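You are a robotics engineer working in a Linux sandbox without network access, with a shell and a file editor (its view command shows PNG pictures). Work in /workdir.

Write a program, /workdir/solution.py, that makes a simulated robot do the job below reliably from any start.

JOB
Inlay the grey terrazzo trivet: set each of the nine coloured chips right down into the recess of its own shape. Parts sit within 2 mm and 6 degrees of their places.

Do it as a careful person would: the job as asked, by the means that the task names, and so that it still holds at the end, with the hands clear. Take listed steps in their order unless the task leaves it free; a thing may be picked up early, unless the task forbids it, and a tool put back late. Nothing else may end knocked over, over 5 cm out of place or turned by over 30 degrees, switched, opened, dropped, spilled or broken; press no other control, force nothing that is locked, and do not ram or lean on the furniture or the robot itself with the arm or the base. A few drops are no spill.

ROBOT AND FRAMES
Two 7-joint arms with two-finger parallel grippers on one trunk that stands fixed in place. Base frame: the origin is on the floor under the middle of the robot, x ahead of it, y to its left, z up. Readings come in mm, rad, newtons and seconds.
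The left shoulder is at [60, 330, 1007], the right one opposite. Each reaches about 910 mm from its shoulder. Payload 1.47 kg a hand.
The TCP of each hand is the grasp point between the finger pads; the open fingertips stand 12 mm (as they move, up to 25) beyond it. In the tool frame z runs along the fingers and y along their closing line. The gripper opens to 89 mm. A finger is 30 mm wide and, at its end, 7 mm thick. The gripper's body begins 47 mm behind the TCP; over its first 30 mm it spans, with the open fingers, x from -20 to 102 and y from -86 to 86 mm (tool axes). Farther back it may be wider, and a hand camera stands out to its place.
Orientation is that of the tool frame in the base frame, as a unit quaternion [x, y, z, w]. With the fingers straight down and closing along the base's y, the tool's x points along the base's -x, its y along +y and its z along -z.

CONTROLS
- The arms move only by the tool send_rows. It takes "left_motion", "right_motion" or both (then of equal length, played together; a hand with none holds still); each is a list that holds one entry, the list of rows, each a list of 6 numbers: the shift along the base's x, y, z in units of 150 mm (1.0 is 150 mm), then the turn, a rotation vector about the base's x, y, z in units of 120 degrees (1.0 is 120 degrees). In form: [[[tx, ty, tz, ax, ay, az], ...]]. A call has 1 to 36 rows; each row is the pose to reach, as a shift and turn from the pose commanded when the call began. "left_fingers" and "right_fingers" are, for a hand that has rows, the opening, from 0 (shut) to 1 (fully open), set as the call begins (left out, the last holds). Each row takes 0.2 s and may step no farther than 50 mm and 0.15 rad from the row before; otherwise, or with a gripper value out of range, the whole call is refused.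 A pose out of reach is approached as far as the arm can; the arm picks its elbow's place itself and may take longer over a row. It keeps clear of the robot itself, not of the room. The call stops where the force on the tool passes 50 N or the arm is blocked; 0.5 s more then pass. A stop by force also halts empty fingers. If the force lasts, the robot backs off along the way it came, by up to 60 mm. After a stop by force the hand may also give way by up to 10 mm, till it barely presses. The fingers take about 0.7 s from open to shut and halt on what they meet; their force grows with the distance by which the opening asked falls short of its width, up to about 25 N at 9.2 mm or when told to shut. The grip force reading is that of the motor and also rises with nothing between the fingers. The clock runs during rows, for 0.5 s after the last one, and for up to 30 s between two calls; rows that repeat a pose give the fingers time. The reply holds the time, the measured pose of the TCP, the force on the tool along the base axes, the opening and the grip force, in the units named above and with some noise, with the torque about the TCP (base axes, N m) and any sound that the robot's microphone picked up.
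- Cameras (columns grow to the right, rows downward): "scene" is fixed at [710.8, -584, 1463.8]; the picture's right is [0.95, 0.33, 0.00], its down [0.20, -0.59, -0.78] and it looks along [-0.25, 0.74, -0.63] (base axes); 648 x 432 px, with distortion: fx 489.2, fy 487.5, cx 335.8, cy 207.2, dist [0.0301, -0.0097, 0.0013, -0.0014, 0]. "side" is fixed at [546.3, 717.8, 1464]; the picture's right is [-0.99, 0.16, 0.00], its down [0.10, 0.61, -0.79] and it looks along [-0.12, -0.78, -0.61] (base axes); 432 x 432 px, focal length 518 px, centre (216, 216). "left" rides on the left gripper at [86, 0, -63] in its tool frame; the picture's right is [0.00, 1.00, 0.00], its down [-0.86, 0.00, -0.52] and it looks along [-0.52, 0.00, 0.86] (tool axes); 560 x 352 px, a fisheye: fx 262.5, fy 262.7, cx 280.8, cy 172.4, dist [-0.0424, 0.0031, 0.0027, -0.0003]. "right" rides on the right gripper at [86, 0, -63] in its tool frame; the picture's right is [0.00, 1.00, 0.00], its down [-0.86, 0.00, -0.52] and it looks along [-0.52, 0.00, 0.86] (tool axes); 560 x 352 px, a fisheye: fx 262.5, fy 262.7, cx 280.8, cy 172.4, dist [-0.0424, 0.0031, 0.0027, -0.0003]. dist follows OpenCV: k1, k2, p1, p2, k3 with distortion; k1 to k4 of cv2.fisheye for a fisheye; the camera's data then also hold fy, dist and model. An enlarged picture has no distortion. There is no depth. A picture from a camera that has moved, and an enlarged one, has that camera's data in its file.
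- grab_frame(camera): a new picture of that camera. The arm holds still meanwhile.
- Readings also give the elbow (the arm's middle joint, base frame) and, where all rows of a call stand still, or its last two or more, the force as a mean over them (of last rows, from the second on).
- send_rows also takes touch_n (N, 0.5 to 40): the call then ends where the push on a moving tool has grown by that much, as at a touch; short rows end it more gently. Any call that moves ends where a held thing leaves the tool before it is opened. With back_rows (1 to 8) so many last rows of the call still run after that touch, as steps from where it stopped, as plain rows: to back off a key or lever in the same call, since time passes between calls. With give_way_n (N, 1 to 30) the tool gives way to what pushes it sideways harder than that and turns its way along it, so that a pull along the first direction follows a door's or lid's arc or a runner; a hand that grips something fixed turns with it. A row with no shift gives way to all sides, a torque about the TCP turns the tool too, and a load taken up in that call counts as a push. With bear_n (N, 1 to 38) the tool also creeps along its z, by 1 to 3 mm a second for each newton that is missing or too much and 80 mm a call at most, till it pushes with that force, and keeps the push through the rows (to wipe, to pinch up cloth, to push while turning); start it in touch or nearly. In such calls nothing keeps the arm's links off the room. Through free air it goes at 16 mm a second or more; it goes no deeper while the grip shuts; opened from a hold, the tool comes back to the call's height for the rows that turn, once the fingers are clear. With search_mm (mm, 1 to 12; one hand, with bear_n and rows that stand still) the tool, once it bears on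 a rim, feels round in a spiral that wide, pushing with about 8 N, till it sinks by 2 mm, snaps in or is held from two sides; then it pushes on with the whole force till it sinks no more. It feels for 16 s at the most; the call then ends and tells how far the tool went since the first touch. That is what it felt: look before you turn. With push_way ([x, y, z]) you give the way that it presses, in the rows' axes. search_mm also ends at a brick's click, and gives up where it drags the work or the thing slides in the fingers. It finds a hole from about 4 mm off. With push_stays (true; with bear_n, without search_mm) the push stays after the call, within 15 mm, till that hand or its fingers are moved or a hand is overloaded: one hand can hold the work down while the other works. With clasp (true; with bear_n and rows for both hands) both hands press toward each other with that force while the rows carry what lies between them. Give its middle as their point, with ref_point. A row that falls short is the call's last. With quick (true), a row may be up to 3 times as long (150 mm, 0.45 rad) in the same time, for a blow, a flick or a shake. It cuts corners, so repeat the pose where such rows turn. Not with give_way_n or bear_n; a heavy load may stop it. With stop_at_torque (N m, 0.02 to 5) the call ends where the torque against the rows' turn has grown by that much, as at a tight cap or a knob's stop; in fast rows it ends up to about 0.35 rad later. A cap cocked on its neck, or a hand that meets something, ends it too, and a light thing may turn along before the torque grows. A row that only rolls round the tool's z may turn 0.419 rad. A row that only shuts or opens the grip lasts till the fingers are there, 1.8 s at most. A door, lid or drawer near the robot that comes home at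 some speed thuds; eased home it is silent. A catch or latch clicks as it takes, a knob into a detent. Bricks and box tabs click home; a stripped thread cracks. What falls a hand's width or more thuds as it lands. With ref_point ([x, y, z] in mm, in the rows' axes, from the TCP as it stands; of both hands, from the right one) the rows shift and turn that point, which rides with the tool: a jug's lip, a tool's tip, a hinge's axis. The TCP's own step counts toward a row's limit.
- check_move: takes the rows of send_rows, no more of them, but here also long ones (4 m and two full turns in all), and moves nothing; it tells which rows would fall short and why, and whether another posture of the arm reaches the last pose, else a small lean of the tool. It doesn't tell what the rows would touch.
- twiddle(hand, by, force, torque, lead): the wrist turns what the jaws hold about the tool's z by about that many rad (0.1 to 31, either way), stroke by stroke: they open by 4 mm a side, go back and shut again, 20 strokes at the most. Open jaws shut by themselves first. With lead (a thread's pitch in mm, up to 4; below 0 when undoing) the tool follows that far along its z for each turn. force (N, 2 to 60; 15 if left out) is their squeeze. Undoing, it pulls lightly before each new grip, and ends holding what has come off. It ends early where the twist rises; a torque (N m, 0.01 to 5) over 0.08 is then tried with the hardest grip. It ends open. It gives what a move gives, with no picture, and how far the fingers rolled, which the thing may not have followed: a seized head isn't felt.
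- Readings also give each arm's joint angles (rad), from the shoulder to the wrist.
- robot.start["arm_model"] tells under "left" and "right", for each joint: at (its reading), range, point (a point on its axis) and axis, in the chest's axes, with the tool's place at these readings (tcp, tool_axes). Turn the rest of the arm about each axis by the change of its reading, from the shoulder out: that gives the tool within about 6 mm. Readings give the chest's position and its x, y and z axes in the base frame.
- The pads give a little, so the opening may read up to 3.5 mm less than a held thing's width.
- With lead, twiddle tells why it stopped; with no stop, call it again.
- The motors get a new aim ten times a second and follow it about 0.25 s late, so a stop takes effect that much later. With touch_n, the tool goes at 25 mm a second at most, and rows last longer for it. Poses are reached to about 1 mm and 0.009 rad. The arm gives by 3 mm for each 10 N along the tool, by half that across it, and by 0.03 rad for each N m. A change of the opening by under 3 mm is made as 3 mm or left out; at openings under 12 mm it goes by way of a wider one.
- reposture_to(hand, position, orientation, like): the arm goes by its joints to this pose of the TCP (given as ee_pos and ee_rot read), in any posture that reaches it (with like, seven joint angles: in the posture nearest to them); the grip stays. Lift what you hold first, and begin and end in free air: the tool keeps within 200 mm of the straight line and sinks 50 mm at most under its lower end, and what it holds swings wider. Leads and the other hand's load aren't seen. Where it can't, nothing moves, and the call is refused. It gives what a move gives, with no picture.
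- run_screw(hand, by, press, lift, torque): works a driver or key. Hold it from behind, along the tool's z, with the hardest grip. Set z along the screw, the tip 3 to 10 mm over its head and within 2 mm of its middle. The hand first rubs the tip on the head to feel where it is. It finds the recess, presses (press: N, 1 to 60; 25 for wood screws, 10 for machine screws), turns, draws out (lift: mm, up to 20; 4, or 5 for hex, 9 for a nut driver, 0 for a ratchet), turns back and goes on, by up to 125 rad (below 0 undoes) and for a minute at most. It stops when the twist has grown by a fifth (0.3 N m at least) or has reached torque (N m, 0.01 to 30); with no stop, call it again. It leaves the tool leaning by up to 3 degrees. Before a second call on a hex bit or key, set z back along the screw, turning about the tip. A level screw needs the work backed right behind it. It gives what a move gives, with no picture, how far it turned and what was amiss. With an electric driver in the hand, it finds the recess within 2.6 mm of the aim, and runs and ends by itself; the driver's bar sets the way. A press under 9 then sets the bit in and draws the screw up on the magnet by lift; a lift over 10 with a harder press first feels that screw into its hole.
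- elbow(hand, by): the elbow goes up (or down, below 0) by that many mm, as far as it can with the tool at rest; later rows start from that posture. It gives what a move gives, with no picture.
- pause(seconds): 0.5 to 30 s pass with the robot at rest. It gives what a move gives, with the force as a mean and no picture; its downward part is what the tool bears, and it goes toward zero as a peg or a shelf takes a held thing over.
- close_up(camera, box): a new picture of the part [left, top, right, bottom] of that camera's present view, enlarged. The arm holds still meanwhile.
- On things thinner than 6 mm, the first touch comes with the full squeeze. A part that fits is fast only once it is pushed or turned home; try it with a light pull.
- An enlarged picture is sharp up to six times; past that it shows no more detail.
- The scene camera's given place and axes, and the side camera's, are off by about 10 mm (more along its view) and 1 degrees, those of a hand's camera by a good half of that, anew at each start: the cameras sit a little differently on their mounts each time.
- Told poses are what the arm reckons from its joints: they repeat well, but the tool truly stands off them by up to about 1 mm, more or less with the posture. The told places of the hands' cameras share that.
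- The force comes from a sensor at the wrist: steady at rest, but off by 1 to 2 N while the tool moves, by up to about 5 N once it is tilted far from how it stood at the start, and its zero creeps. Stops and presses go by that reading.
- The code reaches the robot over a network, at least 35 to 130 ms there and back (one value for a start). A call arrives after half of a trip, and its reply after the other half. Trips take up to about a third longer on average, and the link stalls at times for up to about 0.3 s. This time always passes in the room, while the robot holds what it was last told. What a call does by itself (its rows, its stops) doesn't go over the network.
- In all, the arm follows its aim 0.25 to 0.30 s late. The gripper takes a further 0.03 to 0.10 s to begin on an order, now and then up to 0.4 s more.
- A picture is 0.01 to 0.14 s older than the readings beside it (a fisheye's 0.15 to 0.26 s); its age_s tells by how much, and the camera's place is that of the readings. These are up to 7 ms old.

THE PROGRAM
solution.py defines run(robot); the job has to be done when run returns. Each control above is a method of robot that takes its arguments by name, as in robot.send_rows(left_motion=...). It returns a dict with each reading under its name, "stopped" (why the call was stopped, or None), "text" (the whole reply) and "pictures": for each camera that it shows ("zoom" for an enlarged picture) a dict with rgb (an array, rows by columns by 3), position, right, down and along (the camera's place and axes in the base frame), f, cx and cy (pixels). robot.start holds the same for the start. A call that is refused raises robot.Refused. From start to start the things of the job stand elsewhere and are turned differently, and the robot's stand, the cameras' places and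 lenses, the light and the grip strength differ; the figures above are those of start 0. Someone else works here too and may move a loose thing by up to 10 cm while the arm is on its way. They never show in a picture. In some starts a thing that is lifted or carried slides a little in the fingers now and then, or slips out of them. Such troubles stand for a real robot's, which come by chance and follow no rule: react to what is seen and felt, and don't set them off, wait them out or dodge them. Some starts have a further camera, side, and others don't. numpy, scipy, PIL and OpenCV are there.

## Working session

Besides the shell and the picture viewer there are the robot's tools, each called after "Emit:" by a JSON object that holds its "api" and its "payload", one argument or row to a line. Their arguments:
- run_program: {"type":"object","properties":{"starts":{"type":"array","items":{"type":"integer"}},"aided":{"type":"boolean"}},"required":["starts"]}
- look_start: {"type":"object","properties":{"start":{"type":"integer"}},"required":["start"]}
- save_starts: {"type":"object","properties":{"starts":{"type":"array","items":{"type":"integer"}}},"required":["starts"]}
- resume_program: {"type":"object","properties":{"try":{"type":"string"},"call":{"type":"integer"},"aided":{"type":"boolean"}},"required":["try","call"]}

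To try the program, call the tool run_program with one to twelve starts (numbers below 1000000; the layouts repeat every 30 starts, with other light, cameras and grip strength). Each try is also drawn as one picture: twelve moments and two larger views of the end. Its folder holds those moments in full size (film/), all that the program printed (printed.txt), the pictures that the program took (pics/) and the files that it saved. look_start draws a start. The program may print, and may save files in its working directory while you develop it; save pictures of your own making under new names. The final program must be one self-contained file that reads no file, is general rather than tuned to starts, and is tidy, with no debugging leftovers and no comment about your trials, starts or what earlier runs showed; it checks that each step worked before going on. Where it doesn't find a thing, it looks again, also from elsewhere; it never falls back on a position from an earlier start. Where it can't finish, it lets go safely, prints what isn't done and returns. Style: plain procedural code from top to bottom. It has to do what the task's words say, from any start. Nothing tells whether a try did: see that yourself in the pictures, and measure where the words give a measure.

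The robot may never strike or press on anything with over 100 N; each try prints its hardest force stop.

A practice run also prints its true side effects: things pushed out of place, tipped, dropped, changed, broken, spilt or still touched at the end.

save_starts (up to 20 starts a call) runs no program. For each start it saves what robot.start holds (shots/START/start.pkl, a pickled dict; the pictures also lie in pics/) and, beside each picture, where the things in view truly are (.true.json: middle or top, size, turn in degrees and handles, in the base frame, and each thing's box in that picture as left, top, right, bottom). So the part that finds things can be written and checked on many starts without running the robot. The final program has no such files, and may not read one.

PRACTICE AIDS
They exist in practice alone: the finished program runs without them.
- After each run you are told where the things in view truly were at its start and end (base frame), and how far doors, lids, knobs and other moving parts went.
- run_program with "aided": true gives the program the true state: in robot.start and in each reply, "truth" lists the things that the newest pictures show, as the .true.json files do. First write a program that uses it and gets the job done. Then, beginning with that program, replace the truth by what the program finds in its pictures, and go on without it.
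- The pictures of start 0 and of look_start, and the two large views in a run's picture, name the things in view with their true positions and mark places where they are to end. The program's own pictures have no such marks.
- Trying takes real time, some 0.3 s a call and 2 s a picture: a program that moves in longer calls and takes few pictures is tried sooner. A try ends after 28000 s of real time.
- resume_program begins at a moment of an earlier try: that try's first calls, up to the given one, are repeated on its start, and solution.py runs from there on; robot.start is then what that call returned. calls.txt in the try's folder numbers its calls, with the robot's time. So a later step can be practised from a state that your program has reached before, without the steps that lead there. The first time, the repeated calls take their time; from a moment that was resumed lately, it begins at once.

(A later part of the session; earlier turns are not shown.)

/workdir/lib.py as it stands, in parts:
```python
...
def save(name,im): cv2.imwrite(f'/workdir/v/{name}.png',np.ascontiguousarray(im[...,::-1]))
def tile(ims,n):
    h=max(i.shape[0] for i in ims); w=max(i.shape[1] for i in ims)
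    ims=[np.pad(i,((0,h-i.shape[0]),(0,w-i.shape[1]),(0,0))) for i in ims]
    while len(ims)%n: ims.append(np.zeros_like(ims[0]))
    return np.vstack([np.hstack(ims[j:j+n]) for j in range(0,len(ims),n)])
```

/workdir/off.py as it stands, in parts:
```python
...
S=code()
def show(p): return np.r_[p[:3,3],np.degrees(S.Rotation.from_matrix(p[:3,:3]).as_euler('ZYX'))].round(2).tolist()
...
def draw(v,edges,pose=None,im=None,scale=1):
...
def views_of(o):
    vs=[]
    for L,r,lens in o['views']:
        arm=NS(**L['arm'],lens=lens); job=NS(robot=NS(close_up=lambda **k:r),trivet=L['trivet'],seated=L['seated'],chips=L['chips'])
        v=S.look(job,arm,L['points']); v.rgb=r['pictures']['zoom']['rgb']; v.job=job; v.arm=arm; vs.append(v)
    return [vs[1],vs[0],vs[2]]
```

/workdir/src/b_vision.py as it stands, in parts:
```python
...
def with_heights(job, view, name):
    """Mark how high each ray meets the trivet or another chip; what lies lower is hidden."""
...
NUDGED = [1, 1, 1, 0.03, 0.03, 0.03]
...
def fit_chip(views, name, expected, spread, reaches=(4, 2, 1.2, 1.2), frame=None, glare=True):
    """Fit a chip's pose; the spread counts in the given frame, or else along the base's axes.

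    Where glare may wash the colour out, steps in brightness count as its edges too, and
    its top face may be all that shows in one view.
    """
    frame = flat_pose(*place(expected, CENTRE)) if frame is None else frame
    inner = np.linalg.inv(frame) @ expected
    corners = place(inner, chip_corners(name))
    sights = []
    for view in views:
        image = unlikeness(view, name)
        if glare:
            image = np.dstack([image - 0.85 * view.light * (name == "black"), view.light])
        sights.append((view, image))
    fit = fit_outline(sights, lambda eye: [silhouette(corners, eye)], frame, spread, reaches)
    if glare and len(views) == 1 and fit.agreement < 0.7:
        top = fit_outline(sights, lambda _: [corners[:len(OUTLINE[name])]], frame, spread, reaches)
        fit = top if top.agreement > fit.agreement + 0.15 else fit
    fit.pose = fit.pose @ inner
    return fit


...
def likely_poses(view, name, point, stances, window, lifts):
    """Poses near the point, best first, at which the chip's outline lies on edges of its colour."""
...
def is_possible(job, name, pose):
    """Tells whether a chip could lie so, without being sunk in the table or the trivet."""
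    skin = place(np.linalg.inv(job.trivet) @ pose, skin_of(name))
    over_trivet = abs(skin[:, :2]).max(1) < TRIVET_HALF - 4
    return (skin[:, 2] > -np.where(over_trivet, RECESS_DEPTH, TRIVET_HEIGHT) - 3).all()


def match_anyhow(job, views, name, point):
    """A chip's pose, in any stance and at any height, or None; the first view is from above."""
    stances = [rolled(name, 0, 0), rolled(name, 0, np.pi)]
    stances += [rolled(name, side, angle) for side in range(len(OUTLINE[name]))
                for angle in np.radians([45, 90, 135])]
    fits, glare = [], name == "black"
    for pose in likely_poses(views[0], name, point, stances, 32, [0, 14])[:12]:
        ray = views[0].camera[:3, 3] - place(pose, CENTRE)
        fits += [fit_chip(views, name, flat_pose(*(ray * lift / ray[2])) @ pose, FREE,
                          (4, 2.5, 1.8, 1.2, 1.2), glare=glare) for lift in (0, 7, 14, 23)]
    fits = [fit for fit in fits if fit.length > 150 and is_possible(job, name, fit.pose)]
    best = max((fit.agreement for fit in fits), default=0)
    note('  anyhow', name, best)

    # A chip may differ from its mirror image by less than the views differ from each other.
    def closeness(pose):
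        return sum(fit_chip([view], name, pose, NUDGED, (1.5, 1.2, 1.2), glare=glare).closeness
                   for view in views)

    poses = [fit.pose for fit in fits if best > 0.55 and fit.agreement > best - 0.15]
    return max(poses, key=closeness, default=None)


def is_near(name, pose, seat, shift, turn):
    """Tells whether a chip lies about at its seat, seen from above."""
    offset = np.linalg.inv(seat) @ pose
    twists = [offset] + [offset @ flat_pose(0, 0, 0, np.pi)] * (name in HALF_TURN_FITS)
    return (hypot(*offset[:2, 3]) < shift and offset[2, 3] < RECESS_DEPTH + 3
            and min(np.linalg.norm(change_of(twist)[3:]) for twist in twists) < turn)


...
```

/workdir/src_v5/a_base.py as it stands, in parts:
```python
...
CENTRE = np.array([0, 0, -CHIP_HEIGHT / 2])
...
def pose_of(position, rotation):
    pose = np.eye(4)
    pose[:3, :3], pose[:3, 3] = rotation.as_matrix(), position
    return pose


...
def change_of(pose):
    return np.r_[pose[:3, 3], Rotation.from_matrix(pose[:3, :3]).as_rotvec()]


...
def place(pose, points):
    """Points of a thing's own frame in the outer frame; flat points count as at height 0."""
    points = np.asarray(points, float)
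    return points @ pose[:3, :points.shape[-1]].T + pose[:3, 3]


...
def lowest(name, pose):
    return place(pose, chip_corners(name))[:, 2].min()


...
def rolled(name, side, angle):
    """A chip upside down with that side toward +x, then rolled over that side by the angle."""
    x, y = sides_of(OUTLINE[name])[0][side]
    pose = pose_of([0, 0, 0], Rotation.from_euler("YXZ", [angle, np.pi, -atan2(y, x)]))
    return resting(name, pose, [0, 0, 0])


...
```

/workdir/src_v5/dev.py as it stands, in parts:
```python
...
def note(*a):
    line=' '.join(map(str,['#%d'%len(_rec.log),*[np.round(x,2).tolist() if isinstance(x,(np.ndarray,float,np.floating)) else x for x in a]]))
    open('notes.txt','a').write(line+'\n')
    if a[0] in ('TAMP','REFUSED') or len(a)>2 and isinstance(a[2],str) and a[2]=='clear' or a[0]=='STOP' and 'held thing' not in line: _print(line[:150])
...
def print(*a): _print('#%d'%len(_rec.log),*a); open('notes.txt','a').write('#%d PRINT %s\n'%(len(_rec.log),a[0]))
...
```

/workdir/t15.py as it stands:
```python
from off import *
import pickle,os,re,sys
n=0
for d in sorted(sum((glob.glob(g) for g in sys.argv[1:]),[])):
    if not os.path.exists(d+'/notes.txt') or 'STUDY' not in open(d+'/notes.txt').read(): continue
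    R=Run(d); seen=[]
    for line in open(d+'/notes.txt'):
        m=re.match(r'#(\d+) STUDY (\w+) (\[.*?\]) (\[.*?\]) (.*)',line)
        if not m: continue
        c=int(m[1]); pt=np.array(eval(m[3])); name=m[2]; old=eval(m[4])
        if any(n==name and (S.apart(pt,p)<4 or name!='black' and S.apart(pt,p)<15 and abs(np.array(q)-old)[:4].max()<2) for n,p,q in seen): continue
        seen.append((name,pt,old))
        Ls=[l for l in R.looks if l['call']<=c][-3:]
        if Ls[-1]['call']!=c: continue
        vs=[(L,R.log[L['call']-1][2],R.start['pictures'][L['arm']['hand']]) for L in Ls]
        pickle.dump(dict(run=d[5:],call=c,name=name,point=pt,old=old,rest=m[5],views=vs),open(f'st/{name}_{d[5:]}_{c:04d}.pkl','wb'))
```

```bash
cd /workdir && python3 - <<'EOF'
a=open('src/b_vision.py').read()
old=a[a.index("    note('  anyhow'"):a.index('def is_near(')]
new='''    # A chip may differ from its mirror image by less than the views differ from each other.
    judged = [(np.mean([fit_chip([view], name, fit.pose, NUDGED, (1.5, 1.2, 1.2), glare=glare)
                        .closeness for view in views]), fit.pose)
              for fit in fits if fit.agreement > max(best - 0.15, 0.4)]
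    closeness, pose = max(judged, key=itemgetter(0), default=(0, None))
    note('  anyhow', name, best, closeness)
    return pose if best + closeness > 1.05 else None


'''
a=a.replace(old,new); open('src/b_vision.py','w').write(a)
EOF
python3 t15.py 'runs/021*' 'runs/022*'; ls st | wc -l
cat > t29.py <<'EOF'
from off import *
import sys,os
for fn in sorted(glob.glob('st/*.pkl'))[int(sys.argv[1])::2]:
    g='sg'+fn[2:]
    if os.path.exists(g):
        R=pickle.load(open(g,'rb'))['fits']
        if not R or not .36<R[0]['ag']<.72: continue
    o=pickle.load(open(fn,'rb')); name=o['name']; vs=views_of(o); job=vs[0].job; out=[]
    S.note=lambda *a:out.append(a)
    S.match_anyhow(job,[S.with_heights(job,v,name) for v in vs],name,o['point'])
    print('%.2f %.2f %.2f'%(out[-1][2]+out[-1][3],*out[-1][2:]),fn[3:-4],flush=True)
EOF
export OMP_NUM_THREADS=1 OPENBLAS_NUM_THREADS=1; time (python3 t29.py 0 > /tmp/a0 2>&1 & python3 t29.py 1 >/tmp/a1 2>&1; wait); cat /tmp/a0 /tmp/a1 | sort -n | awk '$1>0.5 && $1<1.4'; cat /tmp/a0 /tmp/a1 | wc -l
```

```text
475
0.77 0.40 0.37 orange_017_start5_0252
0.87 0.42 0.45 black_020_start18_0286
0.87 0.44 0.43 black_020_start17_0510
0.88 0.45 0.43 black_020_start10_0559
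0.89 0.50 0.39 black_021_start17_0087
0.92 0.44 0.49 black_021_start1_0106
1.21 0.43 0.78 black_020_start10_0602
1.22 0.64 0.58 pink_015_start66_0300
1.26 0.60 0.66 yellow_017_start63_0442
1.26 0.63 0.62 black_013_start5_0151
1.28 0.67 0.61 blue_013_start5_0274
1.30 0.60 0.69 pink_018_start109_0080
1.31 0.67 0.64 pink_021_start14_0077
1.31 0.68 0.62 pink_015_start66_0259
1.32 0.67 0.65 black_021_start1_0155
1.32 0.68 0.63 black_021_start1_0113
1.33 0.67 0.67 black_020_start13_0418
1.34 0.65 0.69 pink_013_start9_0292
1.35 0.53 0.83 black_021_start19_0433
1.35 0.69 0.66 pink_017_start32_0362
1.36 0.64 0.72 black_021_start18_0079
1.38 0.66 0.73 teal_019_start0_0380
1.39 0.64 0.75 yellow_021_start18_0147
1.39 0.73 0.66 black_021_start1_0075
114
real	2m3.862s
user	3m44.326s
sys	0m1.674s
```

```bash
cd /workdir && cat > t30.py <<'EOF'
from off import *
import sys
ims=[]
for n in sys.argv[1:]:
    o=pickle.load(open(f'st/{n}.pkl','rb')); name=o['name']; vs=views_of(o); job=vs[0].job
    for v in vs: S.with_heights(job,v,name)
    p=S.match_anyhow(job,vs,name,o['point']); print(n,None if p is None else (show(p),S.lowest(name,p)-job.trivet[2,3]+14))
    for w in vs:
        e=[] if p is None else S.fit_chip([w],name,p,S.NUDGED,(1.5,1.2,1.2),glare=name=='black').edges
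        w.rgb=np.uint8(255*(w.rgb/255)**.7); ims.append(cv2.resize(draw(w,e),(400,400),interpolation=cv2.INTER_AREA))
save('a',tile(ims,3))
EOF
python3 t30.py black_020_start10_0602 black_021_start17_0087 black_021_start1_0106 black_021_start19_0433
```

```text
black_020_start10_0602 ([503.98, 223.94, 849.25, 99.89, -4.72, 179.61], np.float64(-2.1207331716545923))
black_021_start17_0087 None
black_021_start1_0106 None
black_021_start19_0433 ([614.78, 172.1, 867.01, 110.14, 1.99, 3.13], np.float64(-1.5177069771463039))
```

View /workdir/v/a.png

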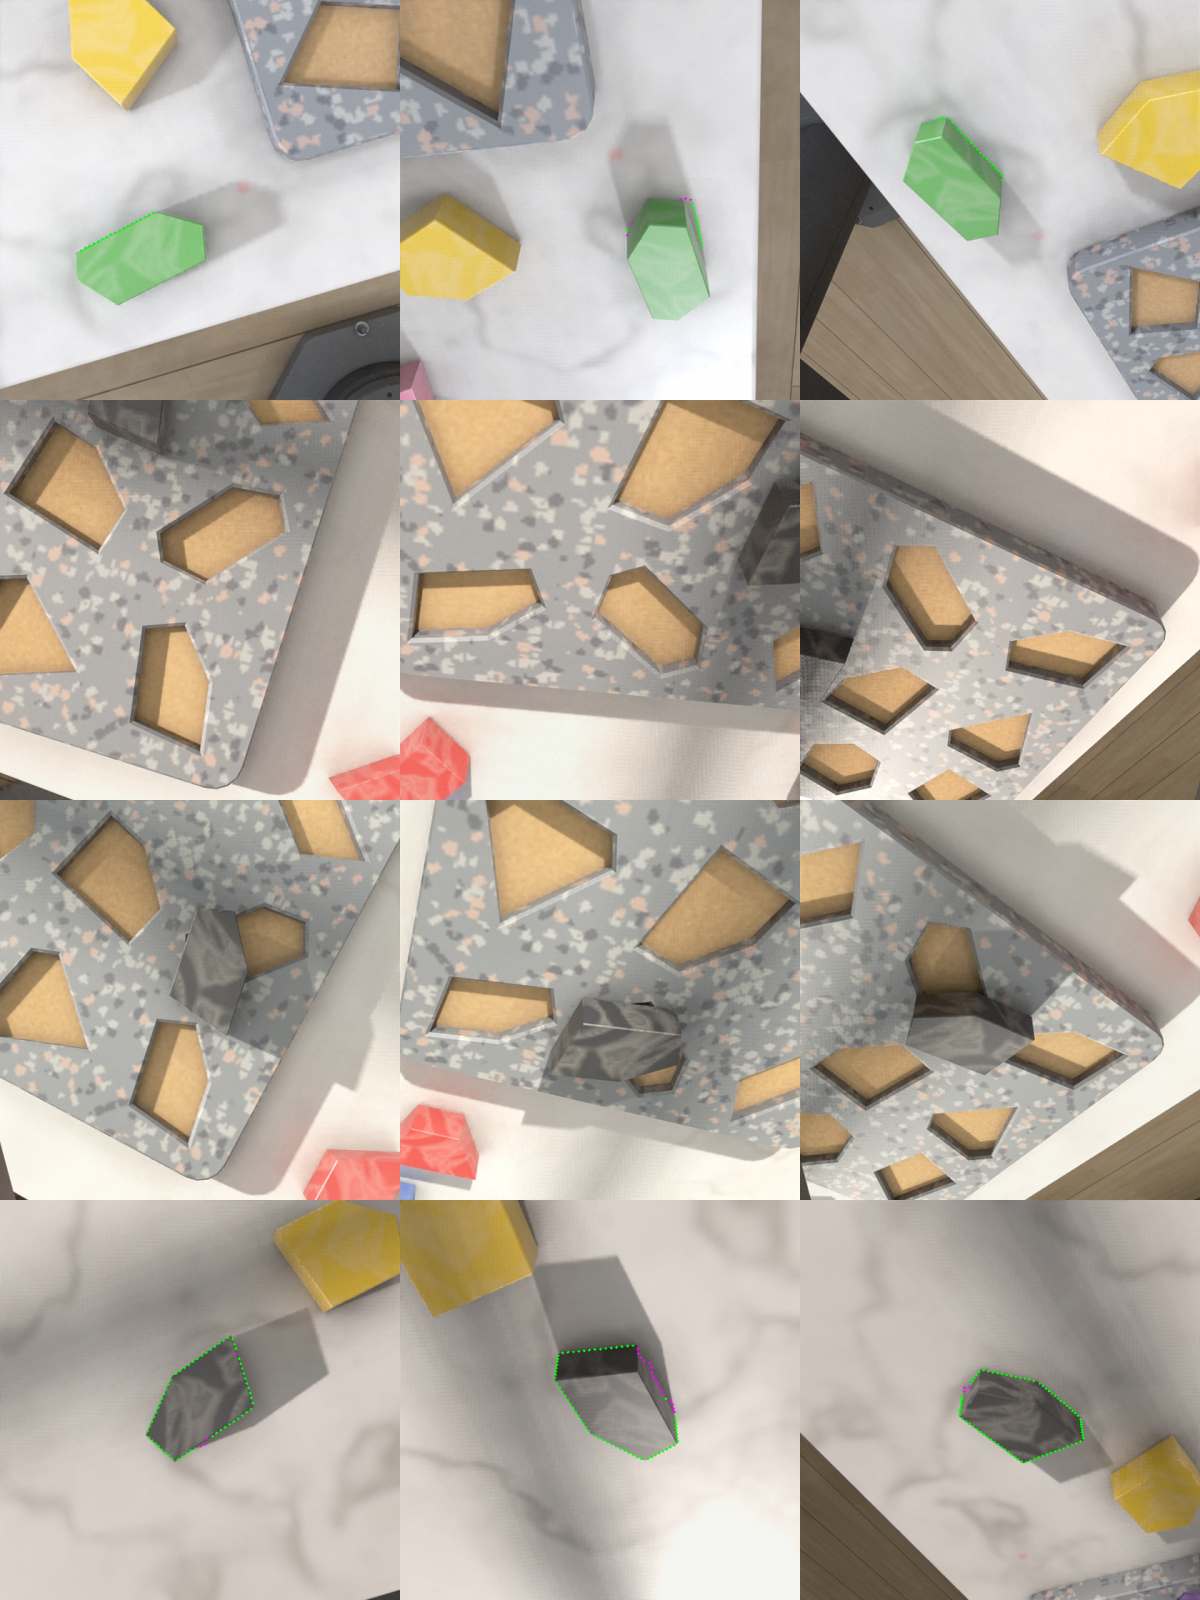

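```bash
cd /workdir && python3 - <<'EOF'
a=open('src/b_vision.py').read()
a=a.replace('''    """Tells whether a chip could lie so, without being sunk in the table or the trivet."""
''','''    """Tells whether a chip could lie so, not sunk in the table, the trivet or another chip."""
    if any(np.linalg.norm(place(other - pose, CENTRE)) < 14 for other in job.chips.values()):
        return False
''')
a=a.replace('''        fit = top if top.agreement > fit.agreement + 0.15 else fit
''','''        if top.agreement > fit.agreement + 0.15 and top.length >= fit.length:
            fit = top
''')
open('src/b_vision.py','w').write(a)
EOF
grep "STUDY black\|anyhow black" runs/021_start1/notes.txt | head -8
cat > t31.py <<'EOF'
from off import *
o2=pickle.load(open('st/black_021_start1_0113.pkl','rb')); T=S.pose_of(o2['old'][:3],S.Rotation.from_euler('ZYX',o2['old'][3:],degrees=True))
o=pickle.load(open('st/black_021_start1_0106.pkl','rb')); name='black'; vs=views_of(o); job=vs[0].job
for v in vs: S.with_heights(job,v,name)
f=S.fit_chip(vs,name,T,S.FREE,(2,1.2,1.2)); print(f.agreement,show(f.pose),o['point'])
st=[S.rolled(name,0,0),S.rolled(name,0,np.pi)]+[S.rolled(name,s,a) for s in range(5) for a in np.radians([45,90,135])]
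for i,p in enumerate(S.likely_poses(vs[0],name,o['point'],st,32,[0,14])[:60]):
    d=S.change_of(np.linalg.inv(T)@p)
    if i<12 or np.linalg.norm(d[3:])<.3: print(i,show(p),np.degrees(np.linalg.norm(d[3:])).round())
EOF
python3 t31.py
```

```text
#75   anyhow black 0.73
#75 STUDY black [689.99, 9.03, 867.07] [684.25, 10.92, 881.35, 26.06, 0.65, -1.15] 0 1.32 13.8 1.0 0
#106   anyhow black 0.43
#106 STUDY black [634.1, -1.3, 866.3] [0.0, 0.0, 0.0, 0.0, 0.0, 0.0] 0 0 0 0.0 0
#113   anyhow black 0.68
#113 STUDY black [641.99, -14.97, 866.3] [648.08, 1.1, 880.44, 10.77, -0.32, 0.11] 0 0.34 13.99 1.0 0
#155   anyhow black 0.67
#155 STUDY black [621.99, -14.97, 866.3] [623.17, -1.99, 880.35, 12.28, 0.02, -0.33] 0 0.33 13.97 1.0 0
0.7030567685589519 [647.92, 0.73, 880.39, 10.72, 0.0, 1.37] [634.1  -1.3 866.3]
0 [602.1, -7.3, 866.3, 11.91, 0.0, -0.0] 1.0
1 [602.69, -12.93, 870.52, 6.0, 0.0, 45.0] 45.0
2 [608.27, -5.0, 877.09, 7.14, 43.74, -11.83] 45.0
3 [600.92, -1.77, 870.52, 12.0, 0.0, -45.0] 45.0
4 [596.47, -7.71, 874.17, 17.52, -42.52, -16.39] 45.0
5 [604.93, -13.2, 870.3, 7.01, 21.33, 40.61] 46.0
6 [645.31, 4.9, 859.21, 42.0, 0.0, -135.0] 137.0
7 [650.85, -4.68, 858.99, 40.99, 21.33, 139.39] 136.0
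8 [605.89, -12.5, 870.3, 19.01, 21.33, 40.61] 45.0
9 [649.1, 0.7, 850.3, 42.09, 0.0, 180.0] 180.0
10 [667.68, -1.97, 870.52, -54.0, 0.0, -45.0] 78.0
11 [605.1, -1.64, 859.21, 180.0, 0.0, 135.0] 176.0
```

```bash
cd /workdir && ls && cat final.sh && wc -l src/*.py solution.py
```

```text
__pycache__
ba.pkl
ba.py
bacam.pkl
batcp.pkl
blacktruth.pkl
build.sh
edit1.py
edit2.py
exp1.py
explore_head.py
final.sh
lib.py
off.py
pics
plan0.py
recfit.py
runs
sf
sg
shapes.py
shots
solution.py
src
src_v1
src_v2
src_v3
src_v4
src_v5
st
start0
studies.pkl
t1.py
t10.py
t11.py
t12.py
t13.py
t14.py
t15.py
t16.py
t17.py
t18.py
t19.py
t2.py
t20.py
t21.py
t22.py
t23.py
t24.py
t25.py
t26.py
t27.py
t28.py
t29.py
t3.py
t30.py
t31.py
t4.py
t5.py
t6.py
t7.py
t8.py
t9.py
v
#!/bin/bash
cd /workdir
cat src/[a-d]_*.py | grep -v "^ *note(" | sed -e 's/, swell=0.0)/)/' -e 's/, swell=change\[6\]//' > solution.py
python3 -m py_compile solution.py
awk 'length>100{print "LONG", FNR}' solution.py
python3 - <<'PY'
import ast,re,collections
src=open('/workdir/solution.py').read(); tree=ast.parse(src)
loads=collections.Counter(n.id for n in ast.walk(tree) if isinstance(n,ast.Name) and isinstance(n.ctx,ast.Load))
top=[]
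for n in tree.body:
    if isinstance(n,(ast.FunctionDef,ast.ClassDef)): top.append(n.name)
    elif isinstance(n,ast.Assign): top+= [x.id for t in n.targets for x in ast.walk(t) if isinstance(x,ast.Name)]
    elif isinstance(n,(ast.Import,ast.ImportFrom)): top+=[(a.asname or a.name) for a in n.names]
print('unused top:',[t for t in top if not loads[t] and t!='run'])
for f in ast.walk(tree):
    if isinstance(f,ast.FunctionDef):
        l={n.id for n in ast.walk(f) if isinstance(n,ast.Name) and isinstance(n.ctx,ast.Load)}
        s={n.id for n in ast.walk(f) if isinstance(n,ast.Name) and isinstance(n.ctx,ast.Store)}|{a.arg for a in f.args.args}
        if s-l-{'_'}: print(f.name,'unused',s-l-{'_'})
attrs=collections.Counter(n.attr for n in ast.walk(tree) if isinstance(n,ast.Attribute) and isinstance(n.ctx,ast.Load))
for c in ast.walk(tree):
    if isinstance(c,ast.Call) and getattr(c.func,'id','')=='SimpleNamespace':
        for k in c.keywords:
            if k.arg and not attrs[k.arg]: print('unused field',k.arg)
import builtins
known=set(top)|set(dir(builtins))|{n.id for n in ast.walk(tree) if isinstance(n,ast.Name) and isinstance(n.ctx,ast.Store)}|{n.arg for n in ast.walk(tree) if isinstance(n,ast.arg)}|{n.name for n in ast.walk(tree) if isinstance(n,(ast.FunctionDef,ast.ExceptHandler))}
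print('undefined:',set(loads)-known, 'lines',src.count('\n'))
PY
   437 src/a_base.py
   621 src/b_vision.py
   306 src/c_plan.py
   307 src/d_work.py
    73 src/dev.py
    26 src/t_survey.py
  1649 solution.py
  3419 total
```

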